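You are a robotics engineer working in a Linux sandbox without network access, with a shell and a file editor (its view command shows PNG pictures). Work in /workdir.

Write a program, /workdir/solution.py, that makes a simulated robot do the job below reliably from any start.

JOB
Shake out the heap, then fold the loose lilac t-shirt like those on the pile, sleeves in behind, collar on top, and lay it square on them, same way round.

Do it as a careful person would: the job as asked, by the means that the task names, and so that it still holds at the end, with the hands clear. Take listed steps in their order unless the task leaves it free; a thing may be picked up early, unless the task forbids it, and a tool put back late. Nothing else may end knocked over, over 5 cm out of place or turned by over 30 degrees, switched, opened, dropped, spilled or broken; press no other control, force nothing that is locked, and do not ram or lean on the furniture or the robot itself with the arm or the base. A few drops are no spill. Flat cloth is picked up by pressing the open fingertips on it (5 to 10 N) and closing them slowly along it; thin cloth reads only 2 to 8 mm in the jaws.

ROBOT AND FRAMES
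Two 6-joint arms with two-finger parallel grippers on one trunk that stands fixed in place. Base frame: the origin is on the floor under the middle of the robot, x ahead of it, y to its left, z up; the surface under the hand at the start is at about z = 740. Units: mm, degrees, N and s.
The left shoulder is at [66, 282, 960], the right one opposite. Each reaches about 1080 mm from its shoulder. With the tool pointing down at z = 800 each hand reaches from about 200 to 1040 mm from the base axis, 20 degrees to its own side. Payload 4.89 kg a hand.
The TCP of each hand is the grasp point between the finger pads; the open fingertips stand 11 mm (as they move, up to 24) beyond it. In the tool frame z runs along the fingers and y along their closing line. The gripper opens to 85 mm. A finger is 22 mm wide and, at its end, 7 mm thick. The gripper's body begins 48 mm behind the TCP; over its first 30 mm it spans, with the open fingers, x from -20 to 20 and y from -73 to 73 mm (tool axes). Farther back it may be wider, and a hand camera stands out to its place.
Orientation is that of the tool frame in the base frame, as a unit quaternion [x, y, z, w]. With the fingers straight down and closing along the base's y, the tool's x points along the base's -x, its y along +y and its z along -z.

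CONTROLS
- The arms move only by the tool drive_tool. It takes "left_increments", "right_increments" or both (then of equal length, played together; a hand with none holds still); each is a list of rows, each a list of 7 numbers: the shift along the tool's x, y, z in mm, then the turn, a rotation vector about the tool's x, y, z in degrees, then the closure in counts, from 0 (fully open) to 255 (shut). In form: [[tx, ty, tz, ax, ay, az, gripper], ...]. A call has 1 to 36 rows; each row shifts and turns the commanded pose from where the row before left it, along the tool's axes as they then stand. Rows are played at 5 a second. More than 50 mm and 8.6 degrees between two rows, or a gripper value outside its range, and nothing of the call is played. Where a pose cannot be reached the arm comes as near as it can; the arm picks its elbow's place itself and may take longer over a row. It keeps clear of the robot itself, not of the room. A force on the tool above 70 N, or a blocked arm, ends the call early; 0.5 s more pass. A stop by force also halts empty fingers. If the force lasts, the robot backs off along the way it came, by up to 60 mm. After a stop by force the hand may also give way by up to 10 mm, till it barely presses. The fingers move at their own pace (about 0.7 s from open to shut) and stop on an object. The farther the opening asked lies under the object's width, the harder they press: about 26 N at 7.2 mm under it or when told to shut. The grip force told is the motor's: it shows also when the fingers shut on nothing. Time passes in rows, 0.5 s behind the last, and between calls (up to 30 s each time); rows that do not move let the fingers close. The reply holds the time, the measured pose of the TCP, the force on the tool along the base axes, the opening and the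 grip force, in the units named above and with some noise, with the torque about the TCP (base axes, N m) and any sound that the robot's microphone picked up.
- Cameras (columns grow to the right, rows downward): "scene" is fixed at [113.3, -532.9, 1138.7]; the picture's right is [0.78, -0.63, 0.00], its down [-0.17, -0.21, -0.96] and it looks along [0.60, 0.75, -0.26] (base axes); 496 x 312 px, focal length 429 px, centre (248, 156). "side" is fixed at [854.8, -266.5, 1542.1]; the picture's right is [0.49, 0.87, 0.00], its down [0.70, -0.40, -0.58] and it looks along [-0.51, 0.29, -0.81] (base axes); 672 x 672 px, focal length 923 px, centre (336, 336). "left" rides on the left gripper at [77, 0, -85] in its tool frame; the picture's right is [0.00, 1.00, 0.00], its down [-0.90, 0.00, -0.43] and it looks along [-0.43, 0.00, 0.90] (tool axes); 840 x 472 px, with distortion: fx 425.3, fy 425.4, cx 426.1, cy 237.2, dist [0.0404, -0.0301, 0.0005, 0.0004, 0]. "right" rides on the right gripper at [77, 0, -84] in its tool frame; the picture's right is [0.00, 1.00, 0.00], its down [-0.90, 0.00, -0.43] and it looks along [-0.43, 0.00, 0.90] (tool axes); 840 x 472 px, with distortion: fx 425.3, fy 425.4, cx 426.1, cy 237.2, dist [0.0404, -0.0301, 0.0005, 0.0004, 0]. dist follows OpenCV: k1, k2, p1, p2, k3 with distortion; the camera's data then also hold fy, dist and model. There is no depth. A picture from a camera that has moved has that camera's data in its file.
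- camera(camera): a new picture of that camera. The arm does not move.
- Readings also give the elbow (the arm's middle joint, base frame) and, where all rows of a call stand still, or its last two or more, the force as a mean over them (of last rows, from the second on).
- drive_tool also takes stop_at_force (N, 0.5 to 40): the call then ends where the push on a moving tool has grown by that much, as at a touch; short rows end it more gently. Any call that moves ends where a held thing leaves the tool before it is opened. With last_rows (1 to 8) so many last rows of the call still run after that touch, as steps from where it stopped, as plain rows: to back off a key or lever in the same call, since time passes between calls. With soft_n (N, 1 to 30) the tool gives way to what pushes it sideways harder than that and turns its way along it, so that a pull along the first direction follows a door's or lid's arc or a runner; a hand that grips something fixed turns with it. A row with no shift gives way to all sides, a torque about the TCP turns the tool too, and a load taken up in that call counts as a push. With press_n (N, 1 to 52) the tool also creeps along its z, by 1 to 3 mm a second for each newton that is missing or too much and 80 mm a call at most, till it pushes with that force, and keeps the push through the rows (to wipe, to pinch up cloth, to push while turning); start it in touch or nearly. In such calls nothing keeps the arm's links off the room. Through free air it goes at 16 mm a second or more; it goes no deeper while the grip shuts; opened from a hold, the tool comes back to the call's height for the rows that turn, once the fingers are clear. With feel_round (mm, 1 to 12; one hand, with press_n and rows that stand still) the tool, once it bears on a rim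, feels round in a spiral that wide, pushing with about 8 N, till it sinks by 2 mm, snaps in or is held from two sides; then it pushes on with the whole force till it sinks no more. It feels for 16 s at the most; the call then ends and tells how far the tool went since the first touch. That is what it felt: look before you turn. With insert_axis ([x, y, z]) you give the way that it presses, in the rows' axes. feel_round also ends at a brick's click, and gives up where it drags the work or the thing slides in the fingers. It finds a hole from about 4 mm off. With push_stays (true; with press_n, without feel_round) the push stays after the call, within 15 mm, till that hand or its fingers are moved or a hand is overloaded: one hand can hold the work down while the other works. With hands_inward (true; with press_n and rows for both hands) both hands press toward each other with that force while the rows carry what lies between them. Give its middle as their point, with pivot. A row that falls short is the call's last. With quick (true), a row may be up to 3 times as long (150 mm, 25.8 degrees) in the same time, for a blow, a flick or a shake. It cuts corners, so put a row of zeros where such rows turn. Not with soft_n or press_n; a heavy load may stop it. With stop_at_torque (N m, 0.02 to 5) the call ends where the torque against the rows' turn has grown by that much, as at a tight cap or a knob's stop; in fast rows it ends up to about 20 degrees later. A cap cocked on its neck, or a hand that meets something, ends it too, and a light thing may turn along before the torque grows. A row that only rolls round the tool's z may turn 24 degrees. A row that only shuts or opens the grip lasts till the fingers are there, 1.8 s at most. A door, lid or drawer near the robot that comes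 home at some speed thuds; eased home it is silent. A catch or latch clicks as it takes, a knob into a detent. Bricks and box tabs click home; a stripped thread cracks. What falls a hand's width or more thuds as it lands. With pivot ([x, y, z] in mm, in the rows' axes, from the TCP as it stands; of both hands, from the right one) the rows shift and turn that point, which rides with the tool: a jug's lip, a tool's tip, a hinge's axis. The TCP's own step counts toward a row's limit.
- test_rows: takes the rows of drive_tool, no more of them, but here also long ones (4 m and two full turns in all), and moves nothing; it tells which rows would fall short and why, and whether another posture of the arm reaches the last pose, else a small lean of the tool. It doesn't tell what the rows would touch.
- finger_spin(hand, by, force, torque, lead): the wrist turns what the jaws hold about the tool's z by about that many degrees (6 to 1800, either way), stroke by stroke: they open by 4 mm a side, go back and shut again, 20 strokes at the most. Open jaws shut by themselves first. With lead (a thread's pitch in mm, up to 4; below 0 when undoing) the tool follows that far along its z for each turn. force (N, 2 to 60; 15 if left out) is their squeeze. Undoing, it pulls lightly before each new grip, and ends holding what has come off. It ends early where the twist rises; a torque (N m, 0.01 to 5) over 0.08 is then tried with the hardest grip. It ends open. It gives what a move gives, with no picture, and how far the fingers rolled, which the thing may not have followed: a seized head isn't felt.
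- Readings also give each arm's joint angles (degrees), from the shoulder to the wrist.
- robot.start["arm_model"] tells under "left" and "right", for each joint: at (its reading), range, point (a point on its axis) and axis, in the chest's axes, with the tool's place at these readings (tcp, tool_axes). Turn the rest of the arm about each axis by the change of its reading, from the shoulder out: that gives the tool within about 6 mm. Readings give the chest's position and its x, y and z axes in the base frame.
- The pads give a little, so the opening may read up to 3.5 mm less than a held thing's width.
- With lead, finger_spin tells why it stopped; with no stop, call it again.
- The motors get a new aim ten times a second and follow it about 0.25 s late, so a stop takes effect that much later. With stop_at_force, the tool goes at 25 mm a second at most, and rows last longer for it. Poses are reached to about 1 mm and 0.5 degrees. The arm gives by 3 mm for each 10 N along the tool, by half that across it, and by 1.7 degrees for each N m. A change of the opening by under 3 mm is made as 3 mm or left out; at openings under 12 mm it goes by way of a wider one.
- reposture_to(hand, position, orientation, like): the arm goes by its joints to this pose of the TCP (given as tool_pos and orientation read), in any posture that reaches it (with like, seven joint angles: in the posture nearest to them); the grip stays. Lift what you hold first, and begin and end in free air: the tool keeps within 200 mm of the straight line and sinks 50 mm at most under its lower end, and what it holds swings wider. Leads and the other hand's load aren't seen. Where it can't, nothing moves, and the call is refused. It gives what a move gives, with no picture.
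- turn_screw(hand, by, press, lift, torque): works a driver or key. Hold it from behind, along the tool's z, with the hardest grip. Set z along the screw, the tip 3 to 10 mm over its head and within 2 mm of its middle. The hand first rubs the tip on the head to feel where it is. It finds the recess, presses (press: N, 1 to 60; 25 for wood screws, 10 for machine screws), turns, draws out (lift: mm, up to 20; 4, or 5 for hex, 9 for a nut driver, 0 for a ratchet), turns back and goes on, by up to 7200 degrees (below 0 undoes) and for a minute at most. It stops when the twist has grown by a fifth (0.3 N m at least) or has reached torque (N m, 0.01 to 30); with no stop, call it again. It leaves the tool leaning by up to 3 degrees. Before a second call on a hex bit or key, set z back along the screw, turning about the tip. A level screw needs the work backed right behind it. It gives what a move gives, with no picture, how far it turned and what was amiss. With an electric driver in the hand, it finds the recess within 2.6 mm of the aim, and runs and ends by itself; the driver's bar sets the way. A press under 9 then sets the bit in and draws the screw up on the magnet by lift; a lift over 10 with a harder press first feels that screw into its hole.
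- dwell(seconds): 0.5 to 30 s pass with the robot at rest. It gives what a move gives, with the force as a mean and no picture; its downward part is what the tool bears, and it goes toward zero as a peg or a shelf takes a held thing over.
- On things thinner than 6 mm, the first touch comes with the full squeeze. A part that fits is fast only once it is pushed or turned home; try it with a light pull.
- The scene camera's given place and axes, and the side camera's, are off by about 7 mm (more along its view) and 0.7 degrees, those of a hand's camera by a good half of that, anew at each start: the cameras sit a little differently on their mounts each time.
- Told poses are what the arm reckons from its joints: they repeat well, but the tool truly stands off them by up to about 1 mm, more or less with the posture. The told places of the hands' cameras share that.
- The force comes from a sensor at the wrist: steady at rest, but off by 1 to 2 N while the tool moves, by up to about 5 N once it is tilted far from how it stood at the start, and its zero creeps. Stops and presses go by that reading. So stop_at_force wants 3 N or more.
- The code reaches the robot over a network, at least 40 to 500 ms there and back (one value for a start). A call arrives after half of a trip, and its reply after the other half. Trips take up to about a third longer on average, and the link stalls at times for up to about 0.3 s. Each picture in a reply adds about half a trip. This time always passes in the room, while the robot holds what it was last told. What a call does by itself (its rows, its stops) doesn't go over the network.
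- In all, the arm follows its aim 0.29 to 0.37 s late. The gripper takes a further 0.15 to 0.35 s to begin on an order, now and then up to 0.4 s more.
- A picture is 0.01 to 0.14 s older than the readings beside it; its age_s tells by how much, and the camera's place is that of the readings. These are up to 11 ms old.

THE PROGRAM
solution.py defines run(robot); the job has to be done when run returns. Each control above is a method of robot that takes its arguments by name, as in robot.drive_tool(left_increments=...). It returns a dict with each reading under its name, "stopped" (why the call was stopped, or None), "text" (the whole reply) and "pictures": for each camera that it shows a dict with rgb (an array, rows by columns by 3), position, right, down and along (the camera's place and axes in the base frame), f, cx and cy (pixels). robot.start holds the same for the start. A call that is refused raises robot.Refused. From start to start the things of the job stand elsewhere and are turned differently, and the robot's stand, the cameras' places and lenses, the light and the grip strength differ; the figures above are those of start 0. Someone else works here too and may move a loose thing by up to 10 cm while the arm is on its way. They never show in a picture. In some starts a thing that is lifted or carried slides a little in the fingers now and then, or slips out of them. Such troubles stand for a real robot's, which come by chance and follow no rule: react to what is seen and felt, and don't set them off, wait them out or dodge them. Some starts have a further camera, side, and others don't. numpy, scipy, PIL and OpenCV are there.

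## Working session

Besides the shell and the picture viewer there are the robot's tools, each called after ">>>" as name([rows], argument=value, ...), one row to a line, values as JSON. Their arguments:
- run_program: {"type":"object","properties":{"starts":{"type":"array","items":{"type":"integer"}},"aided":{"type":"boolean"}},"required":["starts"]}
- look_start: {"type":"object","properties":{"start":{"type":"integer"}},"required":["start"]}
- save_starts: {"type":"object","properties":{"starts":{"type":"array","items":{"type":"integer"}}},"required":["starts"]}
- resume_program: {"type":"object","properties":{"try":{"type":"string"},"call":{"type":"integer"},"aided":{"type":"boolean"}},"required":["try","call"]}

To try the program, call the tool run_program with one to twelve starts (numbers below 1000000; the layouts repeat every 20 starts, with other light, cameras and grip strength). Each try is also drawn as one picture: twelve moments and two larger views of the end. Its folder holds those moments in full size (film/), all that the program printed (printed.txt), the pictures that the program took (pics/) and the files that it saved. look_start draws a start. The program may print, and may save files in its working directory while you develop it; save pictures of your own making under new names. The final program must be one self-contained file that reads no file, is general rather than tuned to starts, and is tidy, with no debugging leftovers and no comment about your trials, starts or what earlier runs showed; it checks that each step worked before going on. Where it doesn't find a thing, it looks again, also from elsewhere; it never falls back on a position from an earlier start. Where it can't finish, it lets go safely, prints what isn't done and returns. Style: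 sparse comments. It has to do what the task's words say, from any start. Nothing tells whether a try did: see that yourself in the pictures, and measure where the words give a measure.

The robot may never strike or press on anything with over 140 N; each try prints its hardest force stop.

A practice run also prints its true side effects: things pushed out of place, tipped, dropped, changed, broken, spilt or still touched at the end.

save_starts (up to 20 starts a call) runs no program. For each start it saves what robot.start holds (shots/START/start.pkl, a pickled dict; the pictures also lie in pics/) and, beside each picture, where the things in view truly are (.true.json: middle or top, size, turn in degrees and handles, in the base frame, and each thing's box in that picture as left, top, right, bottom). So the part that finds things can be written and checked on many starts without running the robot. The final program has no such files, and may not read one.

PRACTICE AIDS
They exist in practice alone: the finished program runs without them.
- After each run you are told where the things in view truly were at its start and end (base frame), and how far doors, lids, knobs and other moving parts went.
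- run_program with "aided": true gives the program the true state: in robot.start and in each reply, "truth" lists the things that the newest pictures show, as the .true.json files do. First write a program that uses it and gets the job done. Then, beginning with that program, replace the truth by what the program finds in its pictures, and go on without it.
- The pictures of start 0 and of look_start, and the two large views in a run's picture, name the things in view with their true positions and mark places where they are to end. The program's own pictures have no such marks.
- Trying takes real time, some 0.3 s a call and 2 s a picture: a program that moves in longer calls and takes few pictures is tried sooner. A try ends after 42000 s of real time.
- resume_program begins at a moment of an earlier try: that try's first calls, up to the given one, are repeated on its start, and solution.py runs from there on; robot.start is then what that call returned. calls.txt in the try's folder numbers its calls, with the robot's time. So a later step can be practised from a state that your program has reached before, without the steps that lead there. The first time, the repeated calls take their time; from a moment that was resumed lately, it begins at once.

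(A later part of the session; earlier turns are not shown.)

View /workdir/dev/m.png

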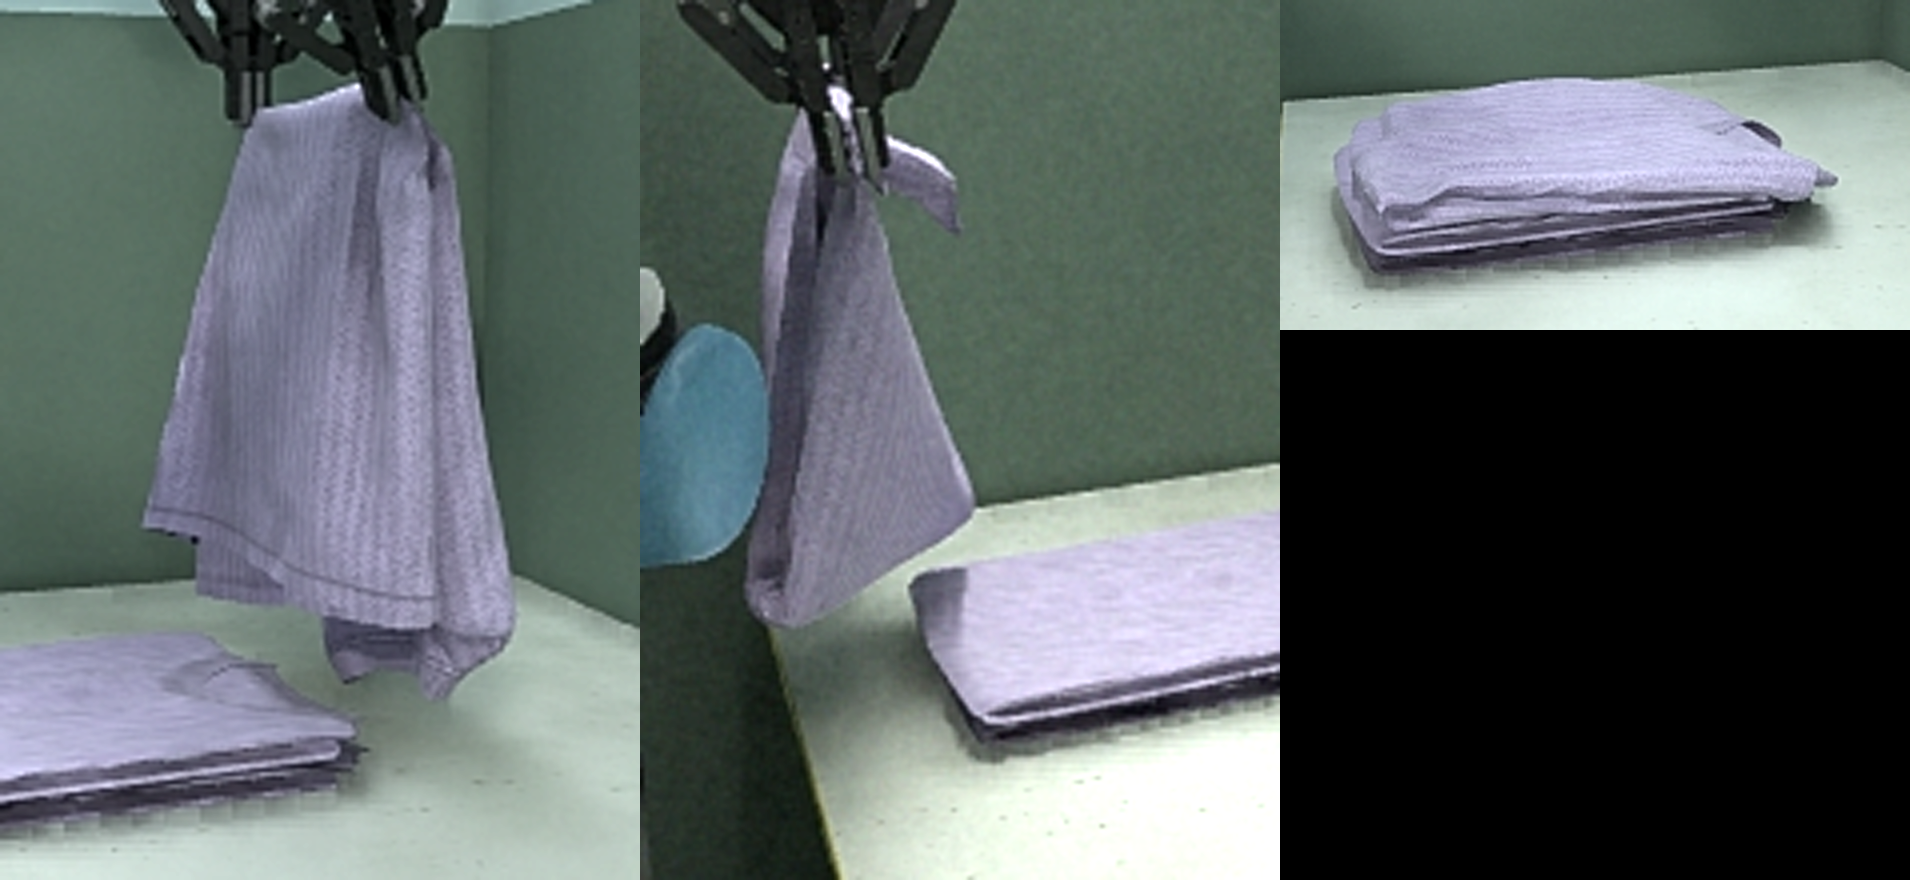

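```bash
cd /workdir; ls; ls dev; wc -l dev/*.py; cat dev/a_motion.py
```

```text
dev
pics
runs
shots
solution.py
start0
a_motion.py
b_vision.py
b_vision_007.py
c1.py
c2.py
c_job.py
c_job_007.py
c_job_011.py
c_job_013.py
caps.py
cloth.py
d_debug.py
dbg.py
e_var.py
f1.py
f2.py
f3.py
f4.py
g1.py
go.py
h.py
heaps
jit.py
k1.py
k2.py
k3.py
keys.py
kin.py
lib.py
m.png
m_a.png
m_b.png
m_left.png
m_right.png
m_scene.png
m_side.png
mk.sh
mock.py
mock0.py
mont.py
o1.py
o2.py
old_motion.py
p1.py
p2.py
p3.py
p4.py
piletex.png
r1.py
sol.py
st.py
summ.py
t1.py
t2.py
t3.py
util.py
v1.py
v2.py
v3.py
v4.py
v5.py
w1.py
w2.py
x1.py
   212 dev/a_motion.py
   215 dev/b_vision.py
   232 dev/b_vision_007.py
    22 dev/c1.py
    14 dev/c2.py
   643 dev/c_job.py
   531 dev/c_job_007.py
   590 dev/c_job_011.py
   643 dev/c_job_013.py
    36 dev/caps.py
   171 dev/cloth.py
    79 dev/d_debug.py
    12 dev/dbg.py
     7 dev/e_var.py
    50 dev/f1.py
    24 dev/f2.py
    22 dev/f3.py
    18 dev/f4.py
    26 dev/g1.py
    10 dev/go.py
    22 dev/h.py
   127 dev/jit.py
    16 dev/k1.py
    34 dev/k2.py
     7 dev/k3.py
     3 dev/keys.py
    36 dev/kin.py
   107 dev/lib.py
   242 dev/mock.py
    54 dev/mock0.py
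    20 dev/mont.py
    22 dev/o1.py
    13 dev/o2.py
   154 dev/old_motion.py
    26 dev/p1.py
    10 dev/p2.py
   246 dev/p3.py
    52 dev/p4.py
     9 dev/r1.py
  1156 dev/sol.py
     4 dev/st.py
     8 dev/summ.py
    23 dev/t1.py
    25 dev/t2.py
    11 dev/t3.py
    21 dev/util.py
    12 dev/v1.py
     9 dev/v2.py
     8 dev/v3.py
     6 dev/v4.py
    10 dev/v5.py
    27 dev/w1.py
    13 dev/w2.py
    49 dev/x1.py
  6139 total
"""Shakes out a heaped t-shirt, folds it like those on the pile and lays it on them."""
from collections import namedtuple

import cv2
import numpy as np
from scipy.spatial.transform import Rotation as Rot

HANDS = ("left", "right")
SIDE = {"left": 1, "right": -1}
TABLE = 740.0
DOWN = Rot.from_quat([0, 1, 0, 0])
FINGERTIP = np.array([0, 0, 24.0])
SHUT, AJAR, WIDE = 0.0, 46.0, 85.0


class Setback(Exception):
    """A step did not work; the shirt has to be taken up afresh."""


def norm(v):
    return np.linalg.norm(v, axis=-1)


def unit(v):
    return np.asarray(v, float) / max(norm(v), 1e-9)


def heading(v):
    return np.degrees(np.arctan2(v[1], v[0]))


def toward(angle):
    return np.array([np.cos(np.radians(angle)), np.sin(np.radians(angle))])


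def left_of(v):
    return np.array([-v[1], v[0]])


def wrap(angle, period=360):
    return (angle + period / 2) % period - period / 2


def at(xy, height):
    return np.array([xy[0], xy[1], TABLE + height])


class Frame:
    """Flat coordinates (ahead, to the left) about an origin."""

    def __init__(self, origin, angle):
        self.origin, self.angle = np.array(origin, float), angle
        self.axes = np.array([toward(angle), toward(angle + 90)])

    def local(self, points):
        return (np.asarray(points)[..., :2] - self.origin) @ self.axes.T

    def point(self, ahead, left=0.0):
        return self.origin + np.array([ahead, left]) @ self.axes

    def pair(self, ahead, width, height):
        """Both hands side by side, their cameras facing each other."""
        return {h: dict(pos=at(self.point(ahead, SIDE[h] * width / 2), height), yaw=self.angle - 90 * SIDE[h])
                for h in HANDS}


def frame_between(left, right):
    return Frame((left[:2] + right[:2]) / 2, wrap(heading(left - right) - 90))


def arm_base(hand):
    return np.array([60.0, 420.0 * SIDE[hand]])


def arm_plane(hand, p):
    """Heading of the arm's vertical plane, and the distance of p along it."""
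    d = p[:2] - arm_base(hand)
    r = max(norm(d), 140)
    return heading(d) + SIDE[hand] * np.degrees(np.arcsin(127 / r)), np.sqrt(r * r - 127 ** 2)


TILTS = np.arange(-40.0, 96.0, 0.5)


def best_tilt(hand, p, wanted=0.0):
    """The lean of the tool in the arm's plane, nearest to the wanted one, that leaves the arm some reach to spare.

    Returns the lean and what is then left of the reach (below 0: out of reach)."""
    s, c = np.sin(np.radians(TILTS)), np.cos(np.radians(TILTS))
    out, up = arm_plane(hand, p)[1] - 266 * s, p[2] - 960 + 266 * c
    outer = 814 - np.hypot(out - 100 * c, up - 100 * s)
    inner = out - np.interp(up, [200, 400], [252, 130])
    cost = np.abs(TILTS - wanted) + 0.05 * np.maximum(40 - outer, 0) ** 2 + 0.2 * np.maximum(16 - inner, 0) ** 2
    cost += 4 * np.maximum(TILTS - np.interp(p[2] - TABLE, [0, 60, 300], [35, 55, 95]), 0)
    i = np.argmin(cost)
    return TILTS[i], min(outer[i], inner[i] + 10)


def posture(hand, p, yaw, lean):
    """Heading of the arm's plane, lean of the tool in it, and the yaw as far as the wrist allows it."""
    plane = arm_plane(hand, p)[0]
    return np.array([plane, best_tilt(hand, p, lean)[0], plane + np.clip(wrap(yaw - plane), -160, 160)])


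def orientation(plane, lean, yaw):
    return Rot.from_rotvec(lean * np.append(toward(plane - 90), 0), degrees=True) * Rot.from_euler("z", yaw, degrees=True) * DOWN


def posture_of(hand, p, rot):
    plane, fingers = arm_plane(hand, p)[0], rot.apply([0, 0, 1])
    lean = np.degrees(np.arctan2(fingers[:2] @ toward(plane), -fingers[2]))
    upright = orientation(plane, lean, 0).inv() * rot
    return np.array([plane, lean, plane + wrap(-heading(upright.apply([1, 0, 0])) - plane)])


def within_reach(hand, p):
    """p, drawn toward the arm's base if it lies too far out."""
    p = np.array(p, float)
    while best_tilt(hand, p)[1] < 3 and arm_plane(hand, p)[1] > 500:
        p[:2] -= 4 * unit(p[:2] - arm_base(hand))
    return p


def arms_apart(left, right):
    """How far the two arms pass each other, seen from above, with the hands at these points."""
    t = np.linspace(0.3, 1, 15)[:, None]
    a, b = (arm_base(h) + t * (p[:2] - arm_base(h)) for h, p in zip(HANDS, (left, right)))
    return norm(a[:, None] - b).min()


def row_between(start, end):
    (p, r, _), (q, s, opening) = start, end
    turn = r.inv() * s
    shift = r.inv().apply(q - p) + FINGERTIP - turn.apply(FINGERTIP)
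    return [*map(float, shift), *map(float, turn.as_rotvec(degrees=True)), round(255 * (1 - opening / WIDE))]


class Arms:
    """Moves the fingertips of both hands through waypoints given in the base frame."""

    def __init__(self, robot):
        self.robot = robot
        self.now = robot.start
        self.opening = {h: WIDE for h in HANDS}
        self.lean = {h: 0.0 for h in HANDS}
        self.yaw = {h: heading(self.rot(h).apply([0, 1, 0])) - 90 for h in HANDS}

    def rot(self, hand):
        return Rot.from_quat(self.now[hand + "_orientation"])

    def pos(self, hand):
        return self.now[hand + "_tool_pos"] + self.rot(hand).apply(FINGERTIP)

    def force(self, hand):
        return np.array(self.now[hand + "_contact_force"], float)

    def holds(self, hand):
        return self.opening[hand] == SHUT and self.now[hand + "_finger_gap"] > 0.7

    def drive(self, rows, **options):
        """Plays the rows; returns why they were cut short, if they were."""
        for h, r in rows.items():
            self.opening[h] = WIDE * (1 - r[-1][6] / 255)
        try:
            self.now = self.robot.drive_tool(**{h + "_increments": r for h, r in rows.items()}, **options)
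        except self.robot.Refused as refusal:
            self.now = self.robot.dwell(seconds=0.5)
            return str(refusal)
        return self.now["stopped"]

    def still(self, hands, openings, **options):
        rows = [[0, 0, 0, 0, 0, 0, round(255 * (1 - o / WIDE))] for o in openings]
        return self.drive({h: rows for h in hands}, **options)

    def go(self, *legs, step=90.0, close=8.0):
        """Each leg maps a hand to a position or to a dict with pos, yaw and opening.

        A leg may give its own step (mm per row) or a least number of rows, or keep the tool's lean (stiff).
        Returns the legs that were left undone; one that ended closer than close counts as done."""
        hands = [h for h in HANDS if any(h in leg for leg in legs)]
        poses = {h: [(self.pos(h), self.rot(h), self.opening[h])] for h in hands}
        leg_of_row = []
        for k, leg in enumerate(legs):
            ends = {}
            for h in hands:
                p, rot, opening = poses[h][-1]
                want = leg.get(h, p) if isinstance(leg.get(h), dict) else {"pos": leg.get(h, p)}
                self.yaw[h] = want.get("yaw", self.yaw[h])
                q, start = within_reach(h, want["pos"]) if h in leg else p, posture_of(h, p, rot)
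                end = posture(h, q, self.yaw[h], self.lean[h]) if h in leg else start
                if leg.get("stiff"):
                    end = np.array([start[0], max(start[1], best_tilt(h, q)[0]), start[2]])
                ends[h] = p, q, start, end, want.get("opening", opening)
            n = int(np.ceil(max(max(leg.get("rows", 1), norm(q - p) / leg.get("step", step), norm((end - start)[1:]) / 18)
                                for p, q, start, end, _ in ends.values()) - 1e-3))
            for h, (p, q, start, end, opening) in ends.items():
                poses[h] += [(p + t * (q - p), orientation(*(start + t * (end - start))), opening)
                             for t in np.arange(1, n + 1) / n]
            leg_of_row += [k] * n
        rows = {h: [row_between(a, b) for a, b in zip(poses[h], poses[h][1:])] for h in hands}
        for i in range(0, len(rows[hands[0]]), 36):
            part = {h: rows[h][i:i + 36] for h in hands}
            quick = any(norm(r[:3]) > 49.9 or norm(r[3:6]) > 8.5 for h in hands for r in part[h])
            stopped = self.drive(part, quick=quick)
            if stopped or any(norm(poses[h][i + len(part[h])][0] - self.pos(h)) > 15 for h in hands):
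                off = sum(norm([pose[0] - self.pos(h) for pose in poses[h][i:i + 36]]) for h in hands)
                k = leg_of_row[min(i + off.argmin(), len(leg_of_row) - 1)]
                last = np.searchsorted(leg_of_row, k, side="right")
                return legs[k + all(norm(poses[h][last][0] - self.pos(h)) < close for h in hands):]
        return ()
```

```bash
cd /workdir; cat dev/b_vision.py
```

```text
RES = 2.0
CORNER = np.array([100.0, -900.0])
GRID = np.stack(np.meshgrid(np.arange(CORNER[0], 1250, RES), np.arange(CORNER[1], 900, RES), indexing="ij"), -1)
LILAC = np.array([0.10, 0.24])  # log(R/G) and log(B/G) of the cloth, less those of the table
RIB_PERIOD = 12.9

Table = namedtuple("Table", "near far right")
Pile = namedtuple("Pile", "frame length width")
Corner = namedtuple("Corner", "tip inward angle")


def project(pic, points):
    d = points - pic["position"]
    z = np.maximum(d @ pic["along"], 1e-3)
    x, y = np.clip(d @ pic["right"] / z, -9, 9), np.clip(d @ pic["down"] / z, -9, 9)
    k1, k2, p1, p2, k3 = pic.get("dist", np.zeros(5))
    r2 = np.minimum(x * x + y * y, 1.7)
    s = 1 + r2 * (k1 + r2 * (k2 + r2 * k3))
    x, y = x * s + 2 * p1 * x * y + p2 * (r2 + 2 * x * x), y * s + p1 * (r2 + 2 * y * y) + 2 * p2 * x * y
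    return np.stack([pic["f"] * x + pic["cx"], pic.get("fy", pic["f"]) * y + pic["cy"]], -1)


def blur(image, mm):
    return cv2.GaussianBlur(image.astype(np.float32), (0, 0), mm / RES)


def disc(mm):
    n = 2 * int(round(mm / RES)) + 1
    return cv2.getStructuringElement(cv2.MORPH_ELLIPSE, (n, n))


def grown(mask, mm):
    return (cv2.dilate if mm > 0 else cv2.erode)(mask.astype(np.uint8), disc(abs(mm))) > 0


def sample(image, points):
    ij = ((np.asarray(points) - CORNER) / RES).astype(np.float32)
    flat = ij.reshape(-1, ij.shape[-2], 2)
    return cv2.remap(image.astype(np.float32), flat[..., 1], flat[..., 0], cv2.INTER_LINEAR).reshape(ij.shape[:-1])


def patches(mask, least=4000):
    """The connected parts of a mask that cover so many square mm, the largest first."""
    n, labels, stats, _ = cv2.connectedComponentsWithStats(mask.astype(np.uint8))
    order = 1 + np.argsort(-stats[1:, cv2.CC_STAT_AREA])
    return [labels == i for i in order if stats[i, cv2.CC_STAT_AREA] * RES ** 2 >= least]


class View:
    """A hand camera's picture, mapped onto a level plane above the table."""

    def __init__(self, pic, height, white=None):
        uv = project(pic, np.dstack([GRID, np.full(GRID.shape[:2], TABLE + height)])).astype(np.float32)
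        pixels_per_cell = RES * pic["f"] / (pic["position"][2] - TABLE)
        rgb = cv2.GaussianBlur(pic["rgb"].astype(np.float32), (0, 0), max(0.3, 0.4 * pixels_per_cell))
        log = np.log(cv2.remap(rgb, uv[..., 0], uv[..., 1], cv2.INTER_LINEAR) + 4)
        self.shade = log.mean(-1)
        tint = blur(log[..., [0, 2]] - log[..., [1]], 2)
        middle = (np.abs(GRID - [680, 100]) < [260, 520]).all(-1) & (self.shade > 3)
        level = np.percentile(self.shade[middle], 80) if middle.any() else 5.0
        if white is None:
            bright = tint[middle & (self.shade > level - 0.15)]
            white = np.median(bright[bright @ LILAC < np.percentile(bright @ LILAC, 10) + 0.4 * LILAC @ LILAC], 0)
        self.pic, self.white = pic, white
        tint -= white
        self.seen = ~grown(self.shade < level - 1.3, 4)
        lilac = (tint @ LILAC > 0.5 * LILAC @ LILAC) & (tint[..., 0] > -0.02) & (self.shade > level - 1.7)
        self.lilac = grown(grown(lilac, -3), 3)
        self.bare = (norm(tint) < 0.12) & (self.shade > level - 0.6)
        inner = grown(self.lilac, -4).astype(np.float32)
        self.detail = inner * (blur(self.shade, 1.2) - blur(self.shade * inner, 7) / (blur(inner, 7) + 1e-6))

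    def ribs(self, centre, radius=30):
        """Heading of the knit's ribs, which run from hem to collar, and their contrast."""
        near = (norm(GRID - centre) < radius) & (self.detail != 0)
        if near.sum() < 60:
            return 0.0, 0.0
        angles = np.arange(0, 180, 4)
        phase = GRID[near] @ toward(angles + 90) * 2 * np.pi / RIB_PERIOD
        wave = 2 * np.abs(np.clip(self.detail[near], -0.04, 0.04) @ np.exp(1j * phase)) / near.sum()
        return angles[wave.argmax()], wave.max()


def find_table(view):
    top = view.bare | view.lilac
    band = (GRID[0, :, 1] > -380) & (GRID[0, :, 1] < 100)
    rows = GRID[top[:, band].mean(1) > 0.4, 0, 0]
    if len(rows) < 200:
        return None
    band = (GRID[:, 0, 0] > rows[0] + 100) & (GRID[:, 0, 0] < rows[0] + 400)
    columns = GRID[0, top[band].mean(0) > 0.6, 1]
    return Table(rows[0], rows[-1], columns[0])


def extents(points, step=6.0):
    """For strips across the first coordinate: its value and the least and greatest second coordinate."""
    index = ((points[:, 0] - points[:, 0].min()) // step).astype(int)
    low, high = np.full(index.max() + 1, np.inf), np.full(index.max() + 1, -np.inf)
    np.minimum.at(low, index, points[:, 1])
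    np.maximum.at(high, index, points[:, 1])
    kept = np.isfinite(low)
    return (points[:, 0].min() + step * (np.nonzero(kept)[0] + 0.5)), low[kept] - RES / 2, high[kept] + RES / 2


def line_through(x, y):
    """Slope and offset of a line that a few stray points do not bend."""
    i, j = np.triu_indices(len(x), max(1, len(x) // 3))
    slope = np.median((y[j] - y[i]) / (x[j] - x[i]))
    return slope, np.median(y - slope * x)


def centre_line(points, frame, start, end):
    """The frame, moved onto the middle of the cloth's two side edges between start and end."""
    for _ in range(2):
        ahead, low, high = extents(frame.local(points))
        part = (ahead > start) & (ahead < end)
        if part.sum() < 8:
            raise Setback("the shirt is not where it was laid")
        slope, offset = line_through(ahead[part], (low + high)[part] / 2)
        frame = Frame(frame.point(0, offset), frame.angle + np.degrees(np.arctan(slope)))
    return frame


def find_pile(view):
    """The neat oblong among the lilac patches; its frame stands mid-way along its near edge."""
    found = []
    for patch in patches(view.lilac, 60000):
        points = GRID[patch]
        centre, sides, angle = cv2.minAreaRect(points.astype(np.float32))
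        frame = Frame(centre, wrap(angle + 90 * (sides[1] > sides[0]), 180))
        if patch.sum() * RES ** 2 < 0.84 * sides[0] * sides[1] or not 1.15 < max(sides) / min(sides) < 1.55:
            continue
        frame = centre_line(points, frame, -0.42 * max(sides), 0.3 * max(sides))
        local = frame.local(points)
        ahead, low, high = extents(local)
        width = np.median(high - low)
        across, near, far = extents(local[:, ::-1])
        start = np.median(near[np.abs(across) < 0.4 * width])
        found.append(Pile(Frame(frame.point(start), frame.angle), np.percentile(far, 95) - start, width))
    return max(found, key=lambda pile: pile.frame.origin[1], default=None)


def footprint(pile, margin):
    local = pile.frame.local(GRID) - [pile.length / 2, 0]
    return (np.abs(local) < np.array([pile.length, pile.width]) / 2 + margin).all(-1)


def outline(mask):
    """Points every 2 mm round the mask, counter-clockwise."""
    contours = cv2.findContours((blur(mask, 2) > 0.5).astype(np.uint8), cv2.RETR_EXTERNAL, cv2.CHAIN_APPROX_NONE)[0]
    points = CORNER + RES * max(contours, key=len)[:, 0, ::-1]
    if cv2.contourArea(points.astype(np.float32), True) < 0:
        points = points[::-1]
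    points = sum(np.roll(points, k, 0) for k in (-2, -1, 0, 1, 2)) / 5
    way = np.concatenate([[0], np.cumsum(norm(np.diff(points, axis=0)))])
    return np.stack([np.interp(np.arange(0, way[-1], 2), way, points[:, k]) for k in (0, 1)], -1)


def find_corners(mask):
    """The tips of the mask's outline."""
    points = outline(mask)
    before, after = np.roll(points, 20, 0) - points, np.roll(points, -20, 0) - points
    angles = np.degrees(np.arctan2(after[:, 0] * before[:, 1] - after[:, 1] * before[:, 0],
                                   (after * before).sum(1))) % 360
    return [Corner(points[i], unit(unit(before[i]) + unit(after[i])), angles[i]) for i in np.nonzero(angles < 140)[0]
            if angles[i] == angles[np.arange(i - 18, i + 19) % len(points)].min()]


def into_cloth(mask, place):
    """The way from a place at the cloth's edge toward the bulk of it nearby."""
    near = GRID[mask & (norm(GRID - place) < 70)]
    return unit(near.mean(0) - place) if len(near) else np.zeros(2)


def hem_between(view, mask, start, end):
    """Whether a straight edge as long as the hem runs across the ribs from start to end, the cloth to its left."""
    way = unit(end - start)
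    line = np.linspace(start + 50 * way, end - 50 * way, 20)
    inside, outside = (sample(mask, line + side * left_of(way)) > 0.5 for side in (32, -24))
    if not 380 < norm(end - start) < 530 or not inside.all() or outside.any():
        return False
    return abs(wrap(view.ribs(line.mean(0) + 70 * left_of(way), 50)[0] - heading(way), 180)) > 62


def shift_between(view, mask, place):
    """How far the cloth round place lies in this view from where the mask has it."""
    i, j = ((place - CORNER) / RES).astype(int)
    half, search = 45, 55
    pad = half + search
    window = np.pad(view.seen * (2.0 * view.lilac - 1), pad)[i + search:i + pad + half, j + search:j + pad + half]
    before = np.pad(2.0 * mask - 1, pad, constant_values=-1)[i:i + 2 * pad, j:j + 2 * pad]
    if np.abs(window).mean() < 0.2:
        return np.zeros(2)
    fit = cv2.matchTemplate(before.astype(np.float32), window.astype(np.float32), cv2.TM_CCORR) / np.abs(window).sum()
    shifts = RES * (search - np.stack(np.indices(fit.shape), -1))
    return shifts.reshape(-1, 2)[np.argmax(fit - 0.002 * norm(shifts))]


def neckline(view, frame):
    """Contrast of the front's deep collar band at the frame's origin, which is at the collar; it points to the hem."""
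    turn = np.radians(np.linspace(-62, 62, 42))
    shade = blur(view.shade, 1.5)
    shifts = np.stack(np.meshgrid(np.arange(-24, 25, 3), np.arange(-30, 31, 4)), -1).reshape(-1, 1, 2)
    best = -np.inf
    for half_width in (70, 80, 90):
        for lean in (-12, 0, 12):
            axes = Frame(frame.origin, frame.angle + lean).axes
            rings = [sample(shade, frame.origin + (shifts + np.stack(
                [10 + (88 + d) * np.cos(turn), (half_width + d) * np.sin(turn)], -1)) @ axes)
                for d in (-15, -10, -5, 6, 11, 16)]
            step = (np.mean(rings[3:], 0) - np.mean(rings[:3], 0)).reshape(-1, 7, 6).mean(-1)
            best = max(best, np.sort(step, axis=1)[:, 1].max())
    return best
```

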